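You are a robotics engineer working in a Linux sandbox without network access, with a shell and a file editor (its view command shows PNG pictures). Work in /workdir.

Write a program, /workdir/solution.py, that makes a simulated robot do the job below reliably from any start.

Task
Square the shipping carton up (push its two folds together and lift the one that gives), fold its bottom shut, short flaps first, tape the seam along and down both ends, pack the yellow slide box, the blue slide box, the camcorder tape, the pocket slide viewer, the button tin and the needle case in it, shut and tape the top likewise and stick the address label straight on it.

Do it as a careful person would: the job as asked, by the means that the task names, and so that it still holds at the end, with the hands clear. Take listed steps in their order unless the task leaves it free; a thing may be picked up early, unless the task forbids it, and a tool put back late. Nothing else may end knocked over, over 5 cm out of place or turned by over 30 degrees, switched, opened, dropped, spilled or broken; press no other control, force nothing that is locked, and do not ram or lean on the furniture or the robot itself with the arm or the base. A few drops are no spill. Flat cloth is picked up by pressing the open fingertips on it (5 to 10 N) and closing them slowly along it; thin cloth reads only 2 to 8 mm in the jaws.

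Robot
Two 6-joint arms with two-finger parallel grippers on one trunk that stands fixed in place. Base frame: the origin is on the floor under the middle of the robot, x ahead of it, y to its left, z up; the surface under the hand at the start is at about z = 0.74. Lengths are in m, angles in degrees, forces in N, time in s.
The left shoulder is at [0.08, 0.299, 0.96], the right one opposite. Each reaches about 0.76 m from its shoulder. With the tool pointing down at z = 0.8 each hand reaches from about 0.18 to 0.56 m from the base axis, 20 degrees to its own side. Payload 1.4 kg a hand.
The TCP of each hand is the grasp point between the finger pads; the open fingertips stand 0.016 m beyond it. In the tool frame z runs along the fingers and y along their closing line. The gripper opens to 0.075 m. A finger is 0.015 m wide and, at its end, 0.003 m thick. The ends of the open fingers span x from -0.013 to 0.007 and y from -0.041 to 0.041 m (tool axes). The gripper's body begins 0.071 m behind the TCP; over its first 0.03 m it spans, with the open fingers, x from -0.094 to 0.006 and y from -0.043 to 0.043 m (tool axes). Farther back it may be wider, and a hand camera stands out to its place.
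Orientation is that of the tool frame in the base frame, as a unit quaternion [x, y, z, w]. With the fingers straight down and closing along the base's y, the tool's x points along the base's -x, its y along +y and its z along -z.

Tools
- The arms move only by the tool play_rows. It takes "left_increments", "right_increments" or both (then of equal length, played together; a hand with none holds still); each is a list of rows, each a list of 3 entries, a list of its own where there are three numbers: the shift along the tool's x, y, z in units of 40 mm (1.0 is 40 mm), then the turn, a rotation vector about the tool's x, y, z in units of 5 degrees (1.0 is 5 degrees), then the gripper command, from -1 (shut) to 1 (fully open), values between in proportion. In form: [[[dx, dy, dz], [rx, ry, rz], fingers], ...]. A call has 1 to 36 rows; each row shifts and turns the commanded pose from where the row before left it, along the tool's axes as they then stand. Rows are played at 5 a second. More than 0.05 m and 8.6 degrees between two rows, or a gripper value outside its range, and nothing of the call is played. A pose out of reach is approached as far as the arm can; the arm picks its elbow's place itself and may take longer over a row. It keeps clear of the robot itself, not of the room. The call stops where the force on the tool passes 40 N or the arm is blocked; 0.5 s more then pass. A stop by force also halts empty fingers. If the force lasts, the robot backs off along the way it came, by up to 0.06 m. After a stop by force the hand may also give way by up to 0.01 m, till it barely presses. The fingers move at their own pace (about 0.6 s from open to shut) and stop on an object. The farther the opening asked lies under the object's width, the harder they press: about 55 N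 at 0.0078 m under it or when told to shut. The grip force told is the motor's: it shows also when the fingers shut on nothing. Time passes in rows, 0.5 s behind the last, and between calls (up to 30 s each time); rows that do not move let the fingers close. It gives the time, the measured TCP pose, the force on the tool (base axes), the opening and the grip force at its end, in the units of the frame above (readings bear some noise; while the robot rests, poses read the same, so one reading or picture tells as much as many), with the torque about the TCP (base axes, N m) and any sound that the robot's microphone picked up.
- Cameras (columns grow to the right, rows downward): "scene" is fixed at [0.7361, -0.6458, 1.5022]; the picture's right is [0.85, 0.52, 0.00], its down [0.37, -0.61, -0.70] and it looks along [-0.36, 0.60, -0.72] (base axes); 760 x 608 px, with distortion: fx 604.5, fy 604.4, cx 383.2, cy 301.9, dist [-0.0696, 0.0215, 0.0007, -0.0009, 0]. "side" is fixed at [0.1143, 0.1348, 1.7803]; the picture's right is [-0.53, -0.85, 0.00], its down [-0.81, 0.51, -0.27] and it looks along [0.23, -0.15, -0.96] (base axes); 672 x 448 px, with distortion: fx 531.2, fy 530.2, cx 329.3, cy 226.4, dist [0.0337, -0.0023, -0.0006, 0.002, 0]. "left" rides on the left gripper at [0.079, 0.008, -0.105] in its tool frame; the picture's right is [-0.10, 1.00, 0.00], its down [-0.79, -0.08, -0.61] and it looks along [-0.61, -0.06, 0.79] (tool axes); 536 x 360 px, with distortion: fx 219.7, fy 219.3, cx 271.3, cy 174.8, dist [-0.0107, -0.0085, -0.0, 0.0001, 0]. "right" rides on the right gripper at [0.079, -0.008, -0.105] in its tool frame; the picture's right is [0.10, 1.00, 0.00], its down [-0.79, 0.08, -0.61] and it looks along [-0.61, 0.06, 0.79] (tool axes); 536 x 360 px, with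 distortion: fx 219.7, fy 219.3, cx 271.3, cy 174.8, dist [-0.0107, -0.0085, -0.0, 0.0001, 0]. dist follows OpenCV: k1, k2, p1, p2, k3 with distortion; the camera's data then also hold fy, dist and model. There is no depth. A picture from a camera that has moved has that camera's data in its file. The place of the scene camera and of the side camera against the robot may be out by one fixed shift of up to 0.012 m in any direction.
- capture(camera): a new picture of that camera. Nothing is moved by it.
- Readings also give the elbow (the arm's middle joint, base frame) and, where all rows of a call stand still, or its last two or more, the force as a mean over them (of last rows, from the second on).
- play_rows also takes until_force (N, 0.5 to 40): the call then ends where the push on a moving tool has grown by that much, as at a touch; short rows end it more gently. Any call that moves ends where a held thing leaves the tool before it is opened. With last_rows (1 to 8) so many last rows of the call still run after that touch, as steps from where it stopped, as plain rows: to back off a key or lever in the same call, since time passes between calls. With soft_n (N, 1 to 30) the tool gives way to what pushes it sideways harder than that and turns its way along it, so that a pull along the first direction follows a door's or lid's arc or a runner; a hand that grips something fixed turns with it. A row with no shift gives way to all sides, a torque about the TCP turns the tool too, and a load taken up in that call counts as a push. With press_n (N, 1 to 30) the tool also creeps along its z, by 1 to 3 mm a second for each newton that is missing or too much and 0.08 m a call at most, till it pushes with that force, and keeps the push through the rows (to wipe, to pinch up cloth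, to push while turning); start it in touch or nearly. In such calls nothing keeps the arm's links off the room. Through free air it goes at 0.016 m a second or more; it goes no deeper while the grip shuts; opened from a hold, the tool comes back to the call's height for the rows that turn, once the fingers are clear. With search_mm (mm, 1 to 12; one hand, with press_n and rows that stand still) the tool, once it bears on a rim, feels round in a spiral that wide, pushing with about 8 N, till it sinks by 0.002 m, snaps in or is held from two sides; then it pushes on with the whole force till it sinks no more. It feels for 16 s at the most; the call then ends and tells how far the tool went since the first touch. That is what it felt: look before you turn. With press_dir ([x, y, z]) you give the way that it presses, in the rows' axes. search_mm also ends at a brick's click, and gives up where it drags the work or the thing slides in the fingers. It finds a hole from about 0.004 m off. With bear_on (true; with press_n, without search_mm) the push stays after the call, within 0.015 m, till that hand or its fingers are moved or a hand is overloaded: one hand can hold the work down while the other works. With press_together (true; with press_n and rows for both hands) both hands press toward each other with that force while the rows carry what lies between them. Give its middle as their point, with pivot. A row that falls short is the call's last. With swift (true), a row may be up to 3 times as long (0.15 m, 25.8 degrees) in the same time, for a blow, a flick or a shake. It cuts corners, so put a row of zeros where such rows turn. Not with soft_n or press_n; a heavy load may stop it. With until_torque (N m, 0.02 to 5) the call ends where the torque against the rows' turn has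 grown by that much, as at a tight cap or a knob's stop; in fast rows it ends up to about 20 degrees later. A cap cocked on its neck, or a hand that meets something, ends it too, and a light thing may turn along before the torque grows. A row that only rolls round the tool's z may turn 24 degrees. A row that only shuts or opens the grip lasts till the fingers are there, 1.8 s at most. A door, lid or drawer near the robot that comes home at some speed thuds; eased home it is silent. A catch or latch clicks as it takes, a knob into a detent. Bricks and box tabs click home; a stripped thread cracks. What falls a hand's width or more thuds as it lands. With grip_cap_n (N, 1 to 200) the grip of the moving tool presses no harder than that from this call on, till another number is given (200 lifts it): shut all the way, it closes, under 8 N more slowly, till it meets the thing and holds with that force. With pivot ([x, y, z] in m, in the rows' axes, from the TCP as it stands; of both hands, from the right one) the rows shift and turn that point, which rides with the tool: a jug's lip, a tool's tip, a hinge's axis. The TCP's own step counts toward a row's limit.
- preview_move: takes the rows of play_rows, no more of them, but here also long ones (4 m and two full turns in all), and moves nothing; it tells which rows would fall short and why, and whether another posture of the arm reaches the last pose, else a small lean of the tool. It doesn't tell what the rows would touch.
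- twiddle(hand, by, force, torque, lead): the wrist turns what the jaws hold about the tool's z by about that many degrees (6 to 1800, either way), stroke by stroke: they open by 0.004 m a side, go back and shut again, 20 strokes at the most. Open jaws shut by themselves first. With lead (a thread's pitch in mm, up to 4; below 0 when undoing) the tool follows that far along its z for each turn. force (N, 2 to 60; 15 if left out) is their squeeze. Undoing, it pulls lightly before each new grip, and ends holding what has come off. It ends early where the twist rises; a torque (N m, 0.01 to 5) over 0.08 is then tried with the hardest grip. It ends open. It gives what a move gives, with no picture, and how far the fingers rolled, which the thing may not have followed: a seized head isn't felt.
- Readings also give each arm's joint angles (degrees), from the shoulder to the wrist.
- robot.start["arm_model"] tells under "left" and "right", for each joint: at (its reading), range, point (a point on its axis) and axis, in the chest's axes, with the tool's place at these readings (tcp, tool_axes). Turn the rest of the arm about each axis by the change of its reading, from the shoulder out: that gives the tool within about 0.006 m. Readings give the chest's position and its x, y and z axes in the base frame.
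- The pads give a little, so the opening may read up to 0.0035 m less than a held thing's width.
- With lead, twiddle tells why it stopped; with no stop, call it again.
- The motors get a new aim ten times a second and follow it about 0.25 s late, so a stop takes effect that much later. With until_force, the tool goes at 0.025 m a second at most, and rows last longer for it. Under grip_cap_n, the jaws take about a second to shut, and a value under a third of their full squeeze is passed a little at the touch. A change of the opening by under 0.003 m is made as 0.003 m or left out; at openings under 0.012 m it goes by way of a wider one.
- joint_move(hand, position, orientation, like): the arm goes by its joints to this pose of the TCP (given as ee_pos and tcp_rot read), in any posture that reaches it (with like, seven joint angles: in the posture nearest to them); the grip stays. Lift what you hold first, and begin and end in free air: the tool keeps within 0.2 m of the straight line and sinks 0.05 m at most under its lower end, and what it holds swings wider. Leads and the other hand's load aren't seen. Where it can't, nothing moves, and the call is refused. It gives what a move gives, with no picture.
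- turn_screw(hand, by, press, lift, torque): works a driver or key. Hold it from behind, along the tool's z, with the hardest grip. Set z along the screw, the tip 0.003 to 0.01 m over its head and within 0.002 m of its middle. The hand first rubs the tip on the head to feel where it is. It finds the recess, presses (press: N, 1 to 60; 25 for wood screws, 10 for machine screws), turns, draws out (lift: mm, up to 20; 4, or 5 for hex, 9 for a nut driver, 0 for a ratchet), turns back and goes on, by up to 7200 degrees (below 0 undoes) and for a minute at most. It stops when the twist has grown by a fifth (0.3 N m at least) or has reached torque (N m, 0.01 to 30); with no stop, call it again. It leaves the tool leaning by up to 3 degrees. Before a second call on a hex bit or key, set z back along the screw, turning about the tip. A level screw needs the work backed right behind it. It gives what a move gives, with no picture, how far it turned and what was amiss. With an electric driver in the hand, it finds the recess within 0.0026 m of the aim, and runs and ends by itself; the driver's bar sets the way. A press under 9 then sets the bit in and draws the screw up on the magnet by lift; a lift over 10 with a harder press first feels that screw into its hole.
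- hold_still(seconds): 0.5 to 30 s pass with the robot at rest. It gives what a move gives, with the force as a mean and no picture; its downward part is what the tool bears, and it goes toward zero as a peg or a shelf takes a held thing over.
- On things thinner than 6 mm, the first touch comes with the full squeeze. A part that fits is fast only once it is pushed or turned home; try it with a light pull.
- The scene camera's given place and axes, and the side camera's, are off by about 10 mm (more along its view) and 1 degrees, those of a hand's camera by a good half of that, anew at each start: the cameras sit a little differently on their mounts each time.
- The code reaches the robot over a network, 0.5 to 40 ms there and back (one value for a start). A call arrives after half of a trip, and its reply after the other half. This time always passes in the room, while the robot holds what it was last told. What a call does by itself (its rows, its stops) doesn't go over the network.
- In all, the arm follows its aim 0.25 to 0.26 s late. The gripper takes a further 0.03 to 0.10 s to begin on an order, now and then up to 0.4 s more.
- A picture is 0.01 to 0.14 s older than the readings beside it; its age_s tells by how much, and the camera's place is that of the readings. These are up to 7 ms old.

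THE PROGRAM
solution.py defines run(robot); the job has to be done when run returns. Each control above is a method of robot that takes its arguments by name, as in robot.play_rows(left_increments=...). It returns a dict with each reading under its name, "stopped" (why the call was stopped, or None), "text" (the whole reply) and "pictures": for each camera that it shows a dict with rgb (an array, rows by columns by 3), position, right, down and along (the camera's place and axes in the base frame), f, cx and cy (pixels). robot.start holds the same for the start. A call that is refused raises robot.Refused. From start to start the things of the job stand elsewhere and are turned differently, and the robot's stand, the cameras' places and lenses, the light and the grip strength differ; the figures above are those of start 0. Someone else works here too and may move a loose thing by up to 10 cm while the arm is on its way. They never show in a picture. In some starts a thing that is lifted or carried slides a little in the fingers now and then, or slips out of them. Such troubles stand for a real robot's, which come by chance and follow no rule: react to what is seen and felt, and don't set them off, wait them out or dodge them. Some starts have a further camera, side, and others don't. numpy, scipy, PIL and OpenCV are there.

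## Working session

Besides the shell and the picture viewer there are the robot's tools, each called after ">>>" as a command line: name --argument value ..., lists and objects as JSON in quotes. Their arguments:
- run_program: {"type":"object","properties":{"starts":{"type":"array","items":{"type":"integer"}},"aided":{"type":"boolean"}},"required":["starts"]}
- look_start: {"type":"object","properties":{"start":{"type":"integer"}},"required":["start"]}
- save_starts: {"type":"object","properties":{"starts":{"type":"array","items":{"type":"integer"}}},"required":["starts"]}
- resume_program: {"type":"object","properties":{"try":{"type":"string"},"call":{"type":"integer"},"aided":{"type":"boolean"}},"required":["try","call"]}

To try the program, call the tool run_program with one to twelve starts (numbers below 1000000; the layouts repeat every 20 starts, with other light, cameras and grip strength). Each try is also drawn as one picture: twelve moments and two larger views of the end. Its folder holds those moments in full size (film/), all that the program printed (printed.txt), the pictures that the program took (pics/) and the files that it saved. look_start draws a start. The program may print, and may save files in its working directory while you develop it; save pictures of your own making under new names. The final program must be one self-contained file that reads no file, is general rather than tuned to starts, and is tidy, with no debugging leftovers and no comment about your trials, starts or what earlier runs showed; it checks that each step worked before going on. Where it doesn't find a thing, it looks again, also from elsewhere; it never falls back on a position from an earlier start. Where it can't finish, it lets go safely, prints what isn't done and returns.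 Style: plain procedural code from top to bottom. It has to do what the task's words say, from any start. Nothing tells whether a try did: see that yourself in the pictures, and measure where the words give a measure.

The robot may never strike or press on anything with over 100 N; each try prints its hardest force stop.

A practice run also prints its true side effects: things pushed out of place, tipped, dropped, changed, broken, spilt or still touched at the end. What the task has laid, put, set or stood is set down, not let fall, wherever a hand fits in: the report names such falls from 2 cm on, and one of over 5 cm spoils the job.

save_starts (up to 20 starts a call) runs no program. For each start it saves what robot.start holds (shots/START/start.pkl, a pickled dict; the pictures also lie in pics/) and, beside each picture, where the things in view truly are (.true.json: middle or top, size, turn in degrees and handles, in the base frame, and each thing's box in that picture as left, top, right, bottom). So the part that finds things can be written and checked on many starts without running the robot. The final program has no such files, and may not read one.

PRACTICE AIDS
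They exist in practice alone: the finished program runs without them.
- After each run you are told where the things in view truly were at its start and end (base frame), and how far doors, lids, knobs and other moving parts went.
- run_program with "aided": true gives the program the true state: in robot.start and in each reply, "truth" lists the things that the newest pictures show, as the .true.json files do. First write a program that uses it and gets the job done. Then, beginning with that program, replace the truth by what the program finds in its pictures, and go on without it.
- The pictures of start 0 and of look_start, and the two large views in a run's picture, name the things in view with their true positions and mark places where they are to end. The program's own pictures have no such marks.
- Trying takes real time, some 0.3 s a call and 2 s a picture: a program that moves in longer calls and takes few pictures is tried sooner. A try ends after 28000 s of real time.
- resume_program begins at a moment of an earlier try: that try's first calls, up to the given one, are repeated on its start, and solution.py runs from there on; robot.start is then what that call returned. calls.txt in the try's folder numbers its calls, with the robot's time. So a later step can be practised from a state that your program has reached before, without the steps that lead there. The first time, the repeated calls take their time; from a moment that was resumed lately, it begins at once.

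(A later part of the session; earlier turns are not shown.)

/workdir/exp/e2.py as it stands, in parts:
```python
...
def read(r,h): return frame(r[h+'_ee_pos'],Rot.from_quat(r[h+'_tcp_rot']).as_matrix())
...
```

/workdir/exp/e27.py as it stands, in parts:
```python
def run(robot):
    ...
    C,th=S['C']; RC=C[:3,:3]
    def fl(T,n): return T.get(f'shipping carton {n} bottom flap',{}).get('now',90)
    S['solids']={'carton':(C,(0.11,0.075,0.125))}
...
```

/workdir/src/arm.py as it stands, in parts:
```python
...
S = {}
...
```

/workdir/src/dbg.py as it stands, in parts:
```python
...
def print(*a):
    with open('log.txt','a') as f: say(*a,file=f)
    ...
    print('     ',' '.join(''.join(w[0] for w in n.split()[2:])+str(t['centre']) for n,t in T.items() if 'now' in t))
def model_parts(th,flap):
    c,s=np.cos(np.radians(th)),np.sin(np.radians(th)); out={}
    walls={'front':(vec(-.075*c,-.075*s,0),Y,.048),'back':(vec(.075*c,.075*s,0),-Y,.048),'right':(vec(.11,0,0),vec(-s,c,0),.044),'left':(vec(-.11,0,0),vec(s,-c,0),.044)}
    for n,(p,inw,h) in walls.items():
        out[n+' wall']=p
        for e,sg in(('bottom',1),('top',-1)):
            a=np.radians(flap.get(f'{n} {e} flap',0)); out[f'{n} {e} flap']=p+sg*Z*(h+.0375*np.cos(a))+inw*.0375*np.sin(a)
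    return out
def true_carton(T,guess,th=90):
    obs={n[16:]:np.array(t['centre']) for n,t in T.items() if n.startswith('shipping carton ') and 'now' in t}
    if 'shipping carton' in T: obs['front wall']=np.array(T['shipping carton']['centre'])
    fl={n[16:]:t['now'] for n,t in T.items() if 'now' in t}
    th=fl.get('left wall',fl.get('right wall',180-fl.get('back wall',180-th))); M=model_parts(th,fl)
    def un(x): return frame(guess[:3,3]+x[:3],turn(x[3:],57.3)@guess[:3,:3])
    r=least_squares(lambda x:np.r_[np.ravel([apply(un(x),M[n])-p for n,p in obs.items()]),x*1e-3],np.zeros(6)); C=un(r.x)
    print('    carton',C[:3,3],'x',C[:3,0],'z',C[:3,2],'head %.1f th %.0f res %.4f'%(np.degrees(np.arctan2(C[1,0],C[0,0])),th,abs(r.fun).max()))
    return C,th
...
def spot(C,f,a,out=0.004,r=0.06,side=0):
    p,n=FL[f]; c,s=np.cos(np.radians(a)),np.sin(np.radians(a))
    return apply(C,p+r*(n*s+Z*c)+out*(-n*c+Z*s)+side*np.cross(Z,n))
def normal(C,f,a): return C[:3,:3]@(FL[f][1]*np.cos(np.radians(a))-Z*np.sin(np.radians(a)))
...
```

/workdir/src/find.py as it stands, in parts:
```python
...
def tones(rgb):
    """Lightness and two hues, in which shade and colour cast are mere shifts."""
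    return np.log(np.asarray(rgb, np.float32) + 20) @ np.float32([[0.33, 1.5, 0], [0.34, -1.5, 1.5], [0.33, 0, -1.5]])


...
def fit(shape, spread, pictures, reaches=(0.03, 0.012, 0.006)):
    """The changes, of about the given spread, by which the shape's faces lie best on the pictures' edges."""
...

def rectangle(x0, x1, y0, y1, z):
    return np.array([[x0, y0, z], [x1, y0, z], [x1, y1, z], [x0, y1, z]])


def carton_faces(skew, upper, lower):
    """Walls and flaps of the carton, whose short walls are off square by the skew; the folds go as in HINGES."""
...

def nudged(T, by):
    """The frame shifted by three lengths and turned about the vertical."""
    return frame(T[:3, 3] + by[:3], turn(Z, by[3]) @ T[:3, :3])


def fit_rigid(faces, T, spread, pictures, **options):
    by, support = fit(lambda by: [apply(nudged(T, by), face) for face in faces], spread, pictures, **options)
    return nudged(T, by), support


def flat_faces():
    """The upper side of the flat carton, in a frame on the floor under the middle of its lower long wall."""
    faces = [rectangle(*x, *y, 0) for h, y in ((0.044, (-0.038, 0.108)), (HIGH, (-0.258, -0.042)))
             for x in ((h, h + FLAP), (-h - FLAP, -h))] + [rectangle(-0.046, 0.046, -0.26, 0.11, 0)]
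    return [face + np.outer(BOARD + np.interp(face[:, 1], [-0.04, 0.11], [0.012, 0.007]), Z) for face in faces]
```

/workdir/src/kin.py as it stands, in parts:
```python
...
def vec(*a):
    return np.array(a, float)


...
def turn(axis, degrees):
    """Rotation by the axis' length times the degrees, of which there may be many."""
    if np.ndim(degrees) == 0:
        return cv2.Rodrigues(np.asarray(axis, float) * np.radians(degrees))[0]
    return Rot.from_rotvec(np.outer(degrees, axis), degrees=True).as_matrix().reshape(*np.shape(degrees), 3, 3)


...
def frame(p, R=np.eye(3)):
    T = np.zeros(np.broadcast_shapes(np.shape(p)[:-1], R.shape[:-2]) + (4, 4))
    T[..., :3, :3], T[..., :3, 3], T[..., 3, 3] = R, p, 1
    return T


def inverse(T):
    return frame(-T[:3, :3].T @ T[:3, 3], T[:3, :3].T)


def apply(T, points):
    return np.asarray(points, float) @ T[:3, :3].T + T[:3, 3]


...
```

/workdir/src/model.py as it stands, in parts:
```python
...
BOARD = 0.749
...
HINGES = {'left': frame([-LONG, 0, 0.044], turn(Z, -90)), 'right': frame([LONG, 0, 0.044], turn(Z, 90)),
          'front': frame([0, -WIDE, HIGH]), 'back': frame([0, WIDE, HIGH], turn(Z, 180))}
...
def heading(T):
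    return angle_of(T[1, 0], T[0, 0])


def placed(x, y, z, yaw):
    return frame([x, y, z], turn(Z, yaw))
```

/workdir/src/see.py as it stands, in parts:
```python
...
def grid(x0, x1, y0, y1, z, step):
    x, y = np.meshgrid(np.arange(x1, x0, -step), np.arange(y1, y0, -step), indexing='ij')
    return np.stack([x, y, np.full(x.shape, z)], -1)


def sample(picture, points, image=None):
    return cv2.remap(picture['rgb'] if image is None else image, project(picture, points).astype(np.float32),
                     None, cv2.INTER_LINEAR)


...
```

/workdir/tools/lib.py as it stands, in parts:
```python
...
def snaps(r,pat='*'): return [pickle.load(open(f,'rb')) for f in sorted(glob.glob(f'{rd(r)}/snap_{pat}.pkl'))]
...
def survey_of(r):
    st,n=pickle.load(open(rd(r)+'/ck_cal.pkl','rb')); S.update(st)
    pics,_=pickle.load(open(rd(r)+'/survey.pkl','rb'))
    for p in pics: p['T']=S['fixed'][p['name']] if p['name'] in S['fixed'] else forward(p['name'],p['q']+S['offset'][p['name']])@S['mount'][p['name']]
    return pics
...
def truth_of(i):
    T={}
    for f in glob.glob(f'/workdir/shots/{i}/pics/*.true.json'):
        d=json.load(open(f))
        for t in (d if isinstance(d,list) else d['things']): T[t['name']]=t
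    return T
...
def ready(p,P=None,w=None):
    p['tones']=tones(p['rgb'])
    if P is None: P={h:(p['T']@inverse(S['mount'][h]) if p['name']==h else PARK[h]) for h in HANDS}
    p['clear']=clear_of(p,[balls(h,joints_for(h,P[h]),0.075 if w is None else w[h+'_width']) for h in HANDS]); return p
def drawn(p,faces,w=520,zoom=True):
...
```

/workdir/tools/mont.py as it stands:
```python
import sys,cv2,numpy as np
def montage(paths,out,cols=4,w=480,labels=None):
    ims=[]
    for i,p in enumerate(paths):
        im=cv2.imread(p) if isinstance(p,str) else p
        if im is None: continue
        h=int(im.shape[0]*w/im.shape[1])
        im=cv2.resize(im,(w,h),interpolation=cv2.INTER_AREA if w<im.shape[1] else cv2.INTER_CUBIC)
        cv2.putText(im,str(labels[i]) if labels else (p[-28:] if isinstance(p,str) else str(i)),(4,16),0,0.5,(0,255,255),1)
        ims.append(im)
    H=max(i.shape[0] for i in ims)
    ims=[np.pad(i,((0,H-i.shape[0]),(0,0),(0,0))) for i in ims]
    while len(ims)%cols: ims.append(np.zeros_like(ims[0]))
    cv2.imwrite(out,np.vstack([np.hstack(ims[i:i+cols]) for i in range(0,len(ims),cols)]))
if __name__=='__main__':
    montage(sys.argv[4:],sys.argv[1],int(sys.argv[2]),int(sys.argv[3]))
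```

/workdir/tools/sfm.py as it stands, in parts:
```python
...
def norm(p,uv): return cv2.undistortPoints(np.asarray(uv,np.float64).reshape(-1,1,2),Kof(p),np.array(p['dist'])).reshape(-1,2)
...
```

View /workdir/v/m.png

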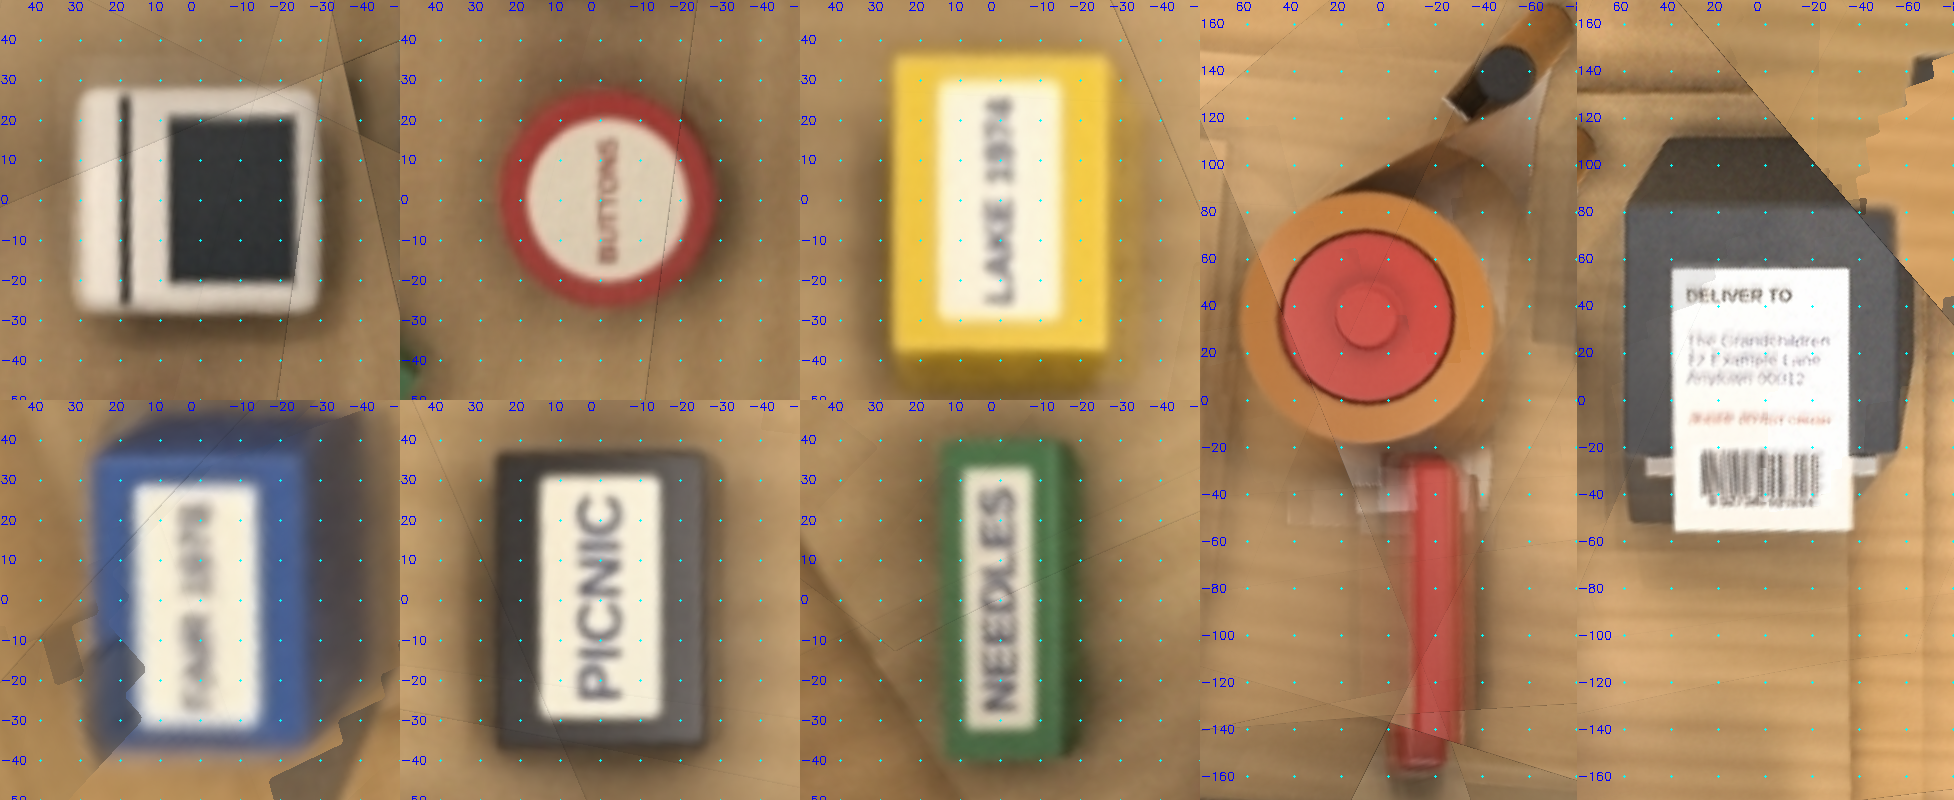

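```bash
cd /workdir && python3 - <<'EOF'
s=open('/workdir/src/find.py').read()
a=s.index('def rectangle'); b=s.index('def nudged'); c=s.index('def flat_faces')
shapes=s[a:b]+s[c:]
s=s[:a]+s[b:c]
s+='''def spot(name, pictures, level):
    """Where the thing's colours fit the bench best, as seen from above, and how well."""
    faces, colours = zip(*LOOKS[name])
    plan = grid(0.08, 0.7, -0.82, 0.72, level + faces[0][0, 2], 0.003)
    seen, total = 0, 1e-9
    for p in pictures:
        rays = p['T'][:3, 3] - plan
        weight = sample(p, plan, p['clear']) * (rays[..., 2] ** 4 * p['f'] / np.linalg.norm(rays, axis=2) ** 5) ** 2
        seen, total = seen + weight[..., None] * (sample(p, plan, p['tones']) - S['wood'][p['name']]), total + weight
    seen = (seen / total[..., None]).astype(np.float32)
    half, found = int(np.linalg.norm(np.vstack(faces)[:, :2], axis=1).max() / 0.003) + 3, []
    for yaw in range(-180, 180, 10):
        paint = np.full((8 * half + 4, 8 * half + 4, 3), WOOD, np.uint8)
        for face, colour in zip(faces, colours):
            cv2.fillConvexPoly(paint, (4 * half + 2 - (face @ turn(Z, yaw).T)[:, 1::-1] / 0.00075).astype(np.int32), colour)
        pattern = tones(cv2.resize(paint, None, fx=0.25, fy=0.25, interpolation=cv2.INTER_AREA)) - tones(WOOD)
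        area = cv2.dilate((abs(pattern).max(2) > 0.01).astype(np.float32), np.ones((3, 3)))
        alike = sum(cv2.filter2D(seen[..., k], -1, pattern[..., k]) for k in range(3))
        alike *= 2 / (cv2.filter2D((seen * seen).sum(2), -1, area) + (pattern * pattern).sum())
        found.append((alike.max(), *plan.reshape(-1, 3)[alike.argmax(), :2], level, yaw))
    return placed(*max(found)[1:]), max(found)[0]
'''
open('/workdir/src/find.py','w').write(s)
m=open('/workdir/src/model.py').read()
m+='\n\n'+shapes+'''

def disc(x, y, z, radius):
    return vec(x, y, z) + turn(Z, np.arange(0, 360, 20)) @ (1.015 * radius * X)


def labelled(size, colour, a, b):
    x, y, z = np.array(size) / 2
    return [(rectangle(-x, x, -y, y, z), colour), (rectangle(-a, a, -b, b, z), PAPER)]


# The upper sides of the things, in the colours that they have beside such wood.
WOOD, PAPER, RED, SLATE = (178, 140, 94), (222, 215, 198), (195, 75, 68), (68, 68, 68)
LOOKS = {'yellow slide box': labelled((0.075, 0.054, 0.030), (235, 195, 65), 0.03, 0.015),
         'blue slide box': labelled((0.075, 0.054, 0.030), (65, 90, 145), 0.03, 0.015),
         'camcorder tape': labelled((0.075, 0.053, 0.018), SLATE, 0.0305, 0.015),
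         'needle case': labelled((0.080, 0.030, 0.020), (72, 118, 72), 0.033, 0.0085),
         'button tin': [(disc(0, 0, 0.013, 0.027), (170, 62, 58)), (disc(0, 0, 0.013, 0.0205), PAPER)],
         'pocket slide viewer': [(rectangle(-0.028, 0.028, -0.03, 0.03, 0.017), PAPER),
                                 (rectangle(-0.021, 0.021, -0.023, 0.008, 0.017), (55, 58, 60)),
                                 (rectangle(-0.026, 0.026, 0.0175, 0.0205, 0.017), SLATE)],
         'tape gun': [(disc(0.038, 0.01, 0.024, 0.053), (205, 135, 65)), (disc(0.038, 0.01, 0.024, 0.0365), RED),
                      (rectangle(-0.153, -0.02, -0.0286, -0.0066, 0.016), RED), (disc(0.141, -0.05, 0.025, 0.012), SLATE)],
         'address label': [(rectangle(-0.025, 0.083, -0.058, 0.058, 0), (85, 85, 85)),
                           (rectangle(-0.057, 0.057, -0.038, 0.038, 0), (235, 230, 225))]}
'''
open('/workdir/src/model.py','w').write(m)
EOF
cat > /tmp/v2.py <<'EOF'
exec(open('/workdir/tools/lib.py').read())
import time
for r in (9,8,1,14):
    pics=[ready(p) for p in survey_of(f'059_start{r}')]; T=truth_of(r); c=T['shipping carton']; F=placed(*c['centre'][:2],0,c['yaw']+90)
    F2,_=fit_rigid(flat_faces(),F,(0.015,0.015,1e-5,2),pics); W=F2@inverse(F)
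    g=grid(0.17,0.55,-0.45,0.35,BOARD,0.01)
    S['wood']={n:np.median(np.vstack([sample(p,g,p['tones'])[sample(p,g,p['clear'])>0] for p in pics if p['name']==n]),0) for n in{p['name'] for p in pics}}
    T['tape gun']={'centre':(F@placed(0.041,-0.357,0.778,5))[:3,3],'yaw':c['yaw']+95}; T['address label']['yaw']+=90
    for n in LOOKS:
        t0=time.time(); lv={'tape gun':0.778,'address label':0.824}.get(n) or BOARD+LOOKS[n][0][0][0,2]
        A,s=spot(n,pics[:25],lv); t1=time.time()
        B,s2=fit_rigid([f for f,_ in LOOKS[n]],A,(0.004,0.004,0.003,6),pics[:25],reaches=(0.012,0.006))
        tr=W@placed(*T[n]['centre'],T[n]['yaw'])
        print(r,n[:8],round(float(s),2),((A-tr)[:2,3]*1000).round(),round(s2,2),((B-tr)[:3,3]*1000).round(),round((heading(B)-heading(tr)+90)%180-90),round(t1-t0,1),round(time.time()-t1,1))
        if n=='tape gun':
            def shp(b): return [apply(B,f) for f in(disc(0.038+b[0],0.01+b[1],0.024+b[2],0.053+b[3]),disc(0.038+b[0],0.01+b[1],0.024+b[2],0.0365+b[4]),rectangle(-0.153+b[5],-0.02+b[6],-0.0286+b[7],-0.0066+b[8],0.016+b[9]),disc(0.141+b[10],-0.05+b[11],0.025+b[12],0.012))]
            print('      ',(fit(shp,[0.003]*13,pics,(0.008,0.006,0.006,0.004))[0]*1000).round(1))
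EOF
python3 /tmp/v2.py
```

```text
9 yellow s 0.86 [-6.  0.] 0.81 [-2.  0. -4.] 1 2.7 0.3
9 blue sli 0.88 [-7. -1.] 0.77 [-4.  1. -4.] 0 2.8 0.2
9 camcorde 0.88 [-3. -1.] 0.76 [-2. -0. -2.] 0 2.7 0.4
9 needle c 0.83 [-5. -2.] 0.8 [-4. -1. -1.] 1 2.7 0.2
9 button t 0.86 [-5.  0.] 0.81 [-4. -1.  1.] 9 2.5 0.2
9 pocket s 0.89 [-2. -2.] 0.76 [-2. -1. -0.] 0 2.4 0.2
9 tape gun 0.88 [-1.  1.] 0.77 [ 1. -2. -4.] 1 3.5 0.5
       [ 0.1 -0.1 -0.1  0.1  0.5 -0.3 -0.7  0.7 -0.4 -2.1  1.3  0.4 -0.5]
9 address  0.92 [-1.  5.] 0.64 [ 5.  1. -6.] 2 2.3 0.3
8 yellow s 0.86 [-6.  1.] 0.85 [-5.  1. -3.] 1 1.9 0.3
8 blue sli 0.89 [-9.  1.] 0.71 [-6.  4. -0.] 1 2.4 0.3
8 camcorde 0.87 [-4. -0.] 0.74 [-4.  0. -1.] 0 2.7 0.3
8 needle c 0.85 [-4.  1.] 0.81 [-4.  0. -1.] 1 2.4 0.3
8 button t 0.83 [-4.  1.] 0.8 [-5. -1.  0.] -31 2.8 0.4
8 pocket s 0.9 [-4. -1.] 0.72 [-4. -1.  0.] 0 2.3 0.2
8 tape gun 0.87 [-4.  4.] 0.79 [-2.  1.  0.] 0 3.5 0.4
       [-0.4 -0.4  0.4  0.2 -1.1  2.2 -0.6 -0.1 -1.7 -2.4  1.1  1.2  0.2]
8 address  0.93 [3. 4.] 0.63 [ 4.  4. -1.] 1 2.6 0.2
1 yellow s 0.89 [-1.  0.] 0.87 [-1. -0. -2.] 0 2.6 0.3
1 blue sli 0.89 [-4. -3.] 0.84 [-4. -1. -1.] 0 2.5 0.3
1 camcorde 0.92 [-2.  0.] 0.82 [-2. -0. -1.] 0 2.9 0.4
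1 needle c 0.82 [-4. -0.] 0.82 [-2.  0. -1.] -1 2.5 0.2
1 button t 0.87 [-3. -1.] 0.87 [-2. -0.  1.] 9 2.8 0.3
1 pocket s 0.92 [-2.  0.] 0.77 [-2. -0. -0.] 0 2.7 0.2
1 tape gun 0.85 [-3. -1.] 0.81 [-3. -1.  0.] 1 3.9 0.7
       [ 0.1 -0.1  0.1  0.3  0.8  1.1  0.1  0.9  0.  -2.3  0.3  0.2 -0.5]
1 address  0.94 [1. 2.] 0.71 [ 1.  2. -1.] 1 2.6 0.3
14 yellow s 0.82 [7. 1.] 0.69 [ 4.  1. -5.] -2 2.1 0.2
14 blue sli 0.93 [3. 2.] 0.74 [ 2.  3. -3.] 0 1.9 0.2
14 camcorde 0.87 [-2.  2.] 0.68 [ 0.  3. -1.] 0 2.0 0.2
14 needle c 0.84 [2. 3.] 0.78 [ 2.  4. -2.] -1 2.0 0.2
14 button t 0.85 [-1.  6.] 0.8 [ 1.  5. -0.] 41 2.4 0.3
14 pocket s 0.87 [1. 6.] 0.71 [-0.  4. -1.] 0 2.1 0.3
14 tape gun 0.86 [-2.  2.] 0.76 [-2. -1. -0.] 0 3.2 0.4
       [ 0.2 -0.3  0.3  0.7 -0.2  2.3 -1.4  0.8 -0.6 -2.9  1.6  0.6 -0.9]
14 address  0.94 [-1.  1.] 0.59 [-0.  0. -2.] 1 2.1 0.2
```

```bash
cd /workdir && sed -i 's/-0.0066, 0.016), RED/-0.0066, 0.0135), RED/' src/model.py && cat > /tmp/v3.py <<'EOF'
exec(open('/workdir/tools/lib.py').read())
d=open('/workdir/src/dbg.py').read(); exec(d[d.index('def model_parts'):d.index('FL={')].replace("    print('    carton'","    ('    carton'"))
import time
rng=np.random.default_rng(1); ims=[];labs=[]
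W=frame([0.313,0.046,0],turn(Z,1.3))@frame([-0.313,-0.042,0])
for r in('038','039','044','047','049','051','055'):
    L=[s for s in snaps(r) if any(p['name']=='scene' for p in s[0]) and sum('now' in t for t in s[1].values())>4]
    for pics,T,P,rep in L[::max(1,len(L)//3)][:4]:
        C,th=true_carton(T,placed(0.37,-0.06,0.873,-70)); C=W@C
        if C[2,2]<0.998: continue
        C=placed(*C[:3,3],heading(C)); up=vec(*[T.get(f'shipping carton {n} bottom flap',{'now':np.nan})['now'] for n in HINGES]); kn=up.copy(); up=np.where(np.isnan(up),90 if r>='047' else 0,up)
        pics=[ready(p,P,rep) for p in pics if p['name']!='side']; out=[]
        for k in range(4):
            t=time.time()
            C0=nudged(C,rng.normal(0,1,4)*[0.01,0.01,0,5]+(k==3)*vec(0.06,-0.05,0,15)); u0=up+rng.normal(0,1,4)*np.where((up>5)&(up<85),7,0)
            shape=lambda by:[apply(nudged(C0,by),f) for f in carton_faces(by[4],u0+by[5:],[0]*4)]
            by,s=fit(shape,[0.015,0.015,0.002,7,4,*np.where((up>5)&(up<85),10,3)],pics); B=nudged(C0,by)
            out.append(f"{((B-C)[:2,3]*1000).round().astype(int)} {heading(B)-heading(C):.0f} sk{by[4]+90-th:.0f} f{np.nanmax(abs(u0+by[5:]-kn)):.0f} s{s:.2f}")
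            if k==0: ims.append(drawn(pics[-1],shape(by),400)); labs.append(r)
        print(r,''.join(p['name'][0] for p in pics),up.round().astype(int),' | '.join(out))
print(time.time()-t)
montage(ims[::2],'/workdir/v/m.png',4,400,labs[::2])
EOF
python3 /tmp/v3.py
```

```text
039 s [86 64  1  1] [2 0] 2 sk1 f2 s0.55 | [ 2 -1] 2 sk0 f2 s0.55 | [4 1] -1 sk2 f3 s0.57 | [ 46 -61] 1 sk1 f15 s0.37
039 s [86 64  9  3] [ 0 -3] 0 sk-1 f3 s0.65 | [ 2 -2] -1 sk0 f3 s0.64 | [ 2 -2] -1 sk0 f3 s0.64 | [ 42 -58] 0 sk3 f8 s0.45
039 s [86 65 11  2] [ 0 -4] -0 sk0 f2 s0.59 | [ 3 -2] -2 sk1 f3 s0.58 | [-1 -4] 1 sk-1 f1 s0.61 | [ 37 -65] 13 sk1 f8 s0.33
039 s [86 64  7  3] [ 1 -3] 1 sk-1 f4 s0.60 | [ 2 -2] 1 sk-0 f6 s0.62 | [ 2 -2] 1 sk-0 f7 s0.62 | [ 74 -83] 29 sk1 f21 s0.33
044 s [107 112  23   0] [0 2] -0 sk-0 f13 s0.59 | [0 2] -0 sk-1 f7 s0.58 | [-1  1] -0 sk-0 f2 s0.57 | [ 62 -46] 27 sk3 f8 s0.22
044 s [111 115  44  -3] [ 1 -1] 0 sk2 f3 s0.54 | [0 2] 1 sk-1 f15 s0.53 | [ 2 -4] 0 sk2 f12 s0.54 | [ 58 -73] 4 sk5 f3 s0.31
047 s [87 86 48 15] [ 2 -4] 0 sk4 f9 s0.56 | [1 0] 1 sk1 f8 s0.59 | [0 0] 0 sk1 f1 s0.58 | [ 40 -68] -0 sk6 f1 s0.33
047 s [86 87 48 18] [ 0 -2] 0 sk-1 f9 s0.54 | [ 1 -1] 0 sk-0 f9 s0.50 | [ 0 -2] 0 sk-1 f9 s0.51 | [ 39 -68] 3 sk-4 f18 s0.31
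047 s [90 90 72 90] [ 3 -2] 0 sk1 f3 s0.48 | [ 2 -1] 0 sk0 f3 s0.48 | [1 2] 0 sk-2 f5 s0.47 | [ 76 -80] 24 sk-2 f5 s0.24
049 sr [87 90 40 50] [ 0 -1] -1 sk-0 f4 s0.44 | [3 4] -1 sk-2 f1 s0.49 | [0 0] -1 sk-3 f5 s0.44 | [ 59 -72] 0 sk5 f15 s0.30
049 s [90 90 90 85] [3 1] -0 sk-0 f3 s0.48 | [3 1] -0 sk0 f2 s0.48 | [2 0] -0 sk-0 f3 s0.47 | [ 56 -56] -0 sk1 f3 s0.23
049 s [90 90 90 85] [3 0] -0 sk0 f2 s0.46 | [2 0] -0 sk0 f3 s0.47 | [3 1] -0 sk0 f3 s0.46 | [73 -9] 19 sk8 f2 s0.29
049 sl [90 90 90 89] [-5  3] 0 sk-0 f2 s0.53 | [-4  3] 0 sk-0 f2 s0.51 | [-4  3] 0 sk-0 f3 s0.52 | [ 90 -73] 7 sk-5 f2 s0.28
051 sl [90 90 90 86] [-6  2] -1 sk0 f3 s0.55 | [-6  2] -1 sk0 f4 s0.52 | [-4  0] -1 sk0 f2 s0.52 | [ 62 -75] 34 sk-0 f2 s0.19
051 sl [90 90 90 90] [-3  0] 0 sk-0 f2 s0.46 | [-4  1] 1 sk-1 f2 s0.48 | [-3  1] 1 sk-1 f2 s0.48 | [ 57 -81] -3 sk4 f1 s0.33
051 sl [90 90 90 90] [-2  3] -0 sk1 f1 s0.48 | [-2  3] -0 sk0 f1 s0.48 | [-2  3] -0 sk1 f0 s0.48 | [ 55 -41] 3 sk-1 f1 s0.24
051 sl [90 90 90 90] [-3  1] -1 sk0 f2 s0.46 | [-3  2] -0 sk-0 f2 s0.45 | [-3  2] -0 sk1 f1 s0.45 | [ 45 -12] 21 sk2 f1 s0.18
055 s [90 90 90 90] [2 2] -0 sk-2 f2 s0.46 | [3 0] -0 sk1 f4 s0.46 | [3 2] -0 sk-0 f1 s0.46 | [ 59 -67] 27 sk1 f1 s0.17
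055 sr [90 90 90 90] [-3  0] -1 sk-1 f3 s0.45 | [-4  0] -0 sk-2 f3 s0.45 | [-3  1] -1 sk-1 f2 s0.49 | [64 -2] 18 sk3 f2 s0.21
0.32231950759887695
```

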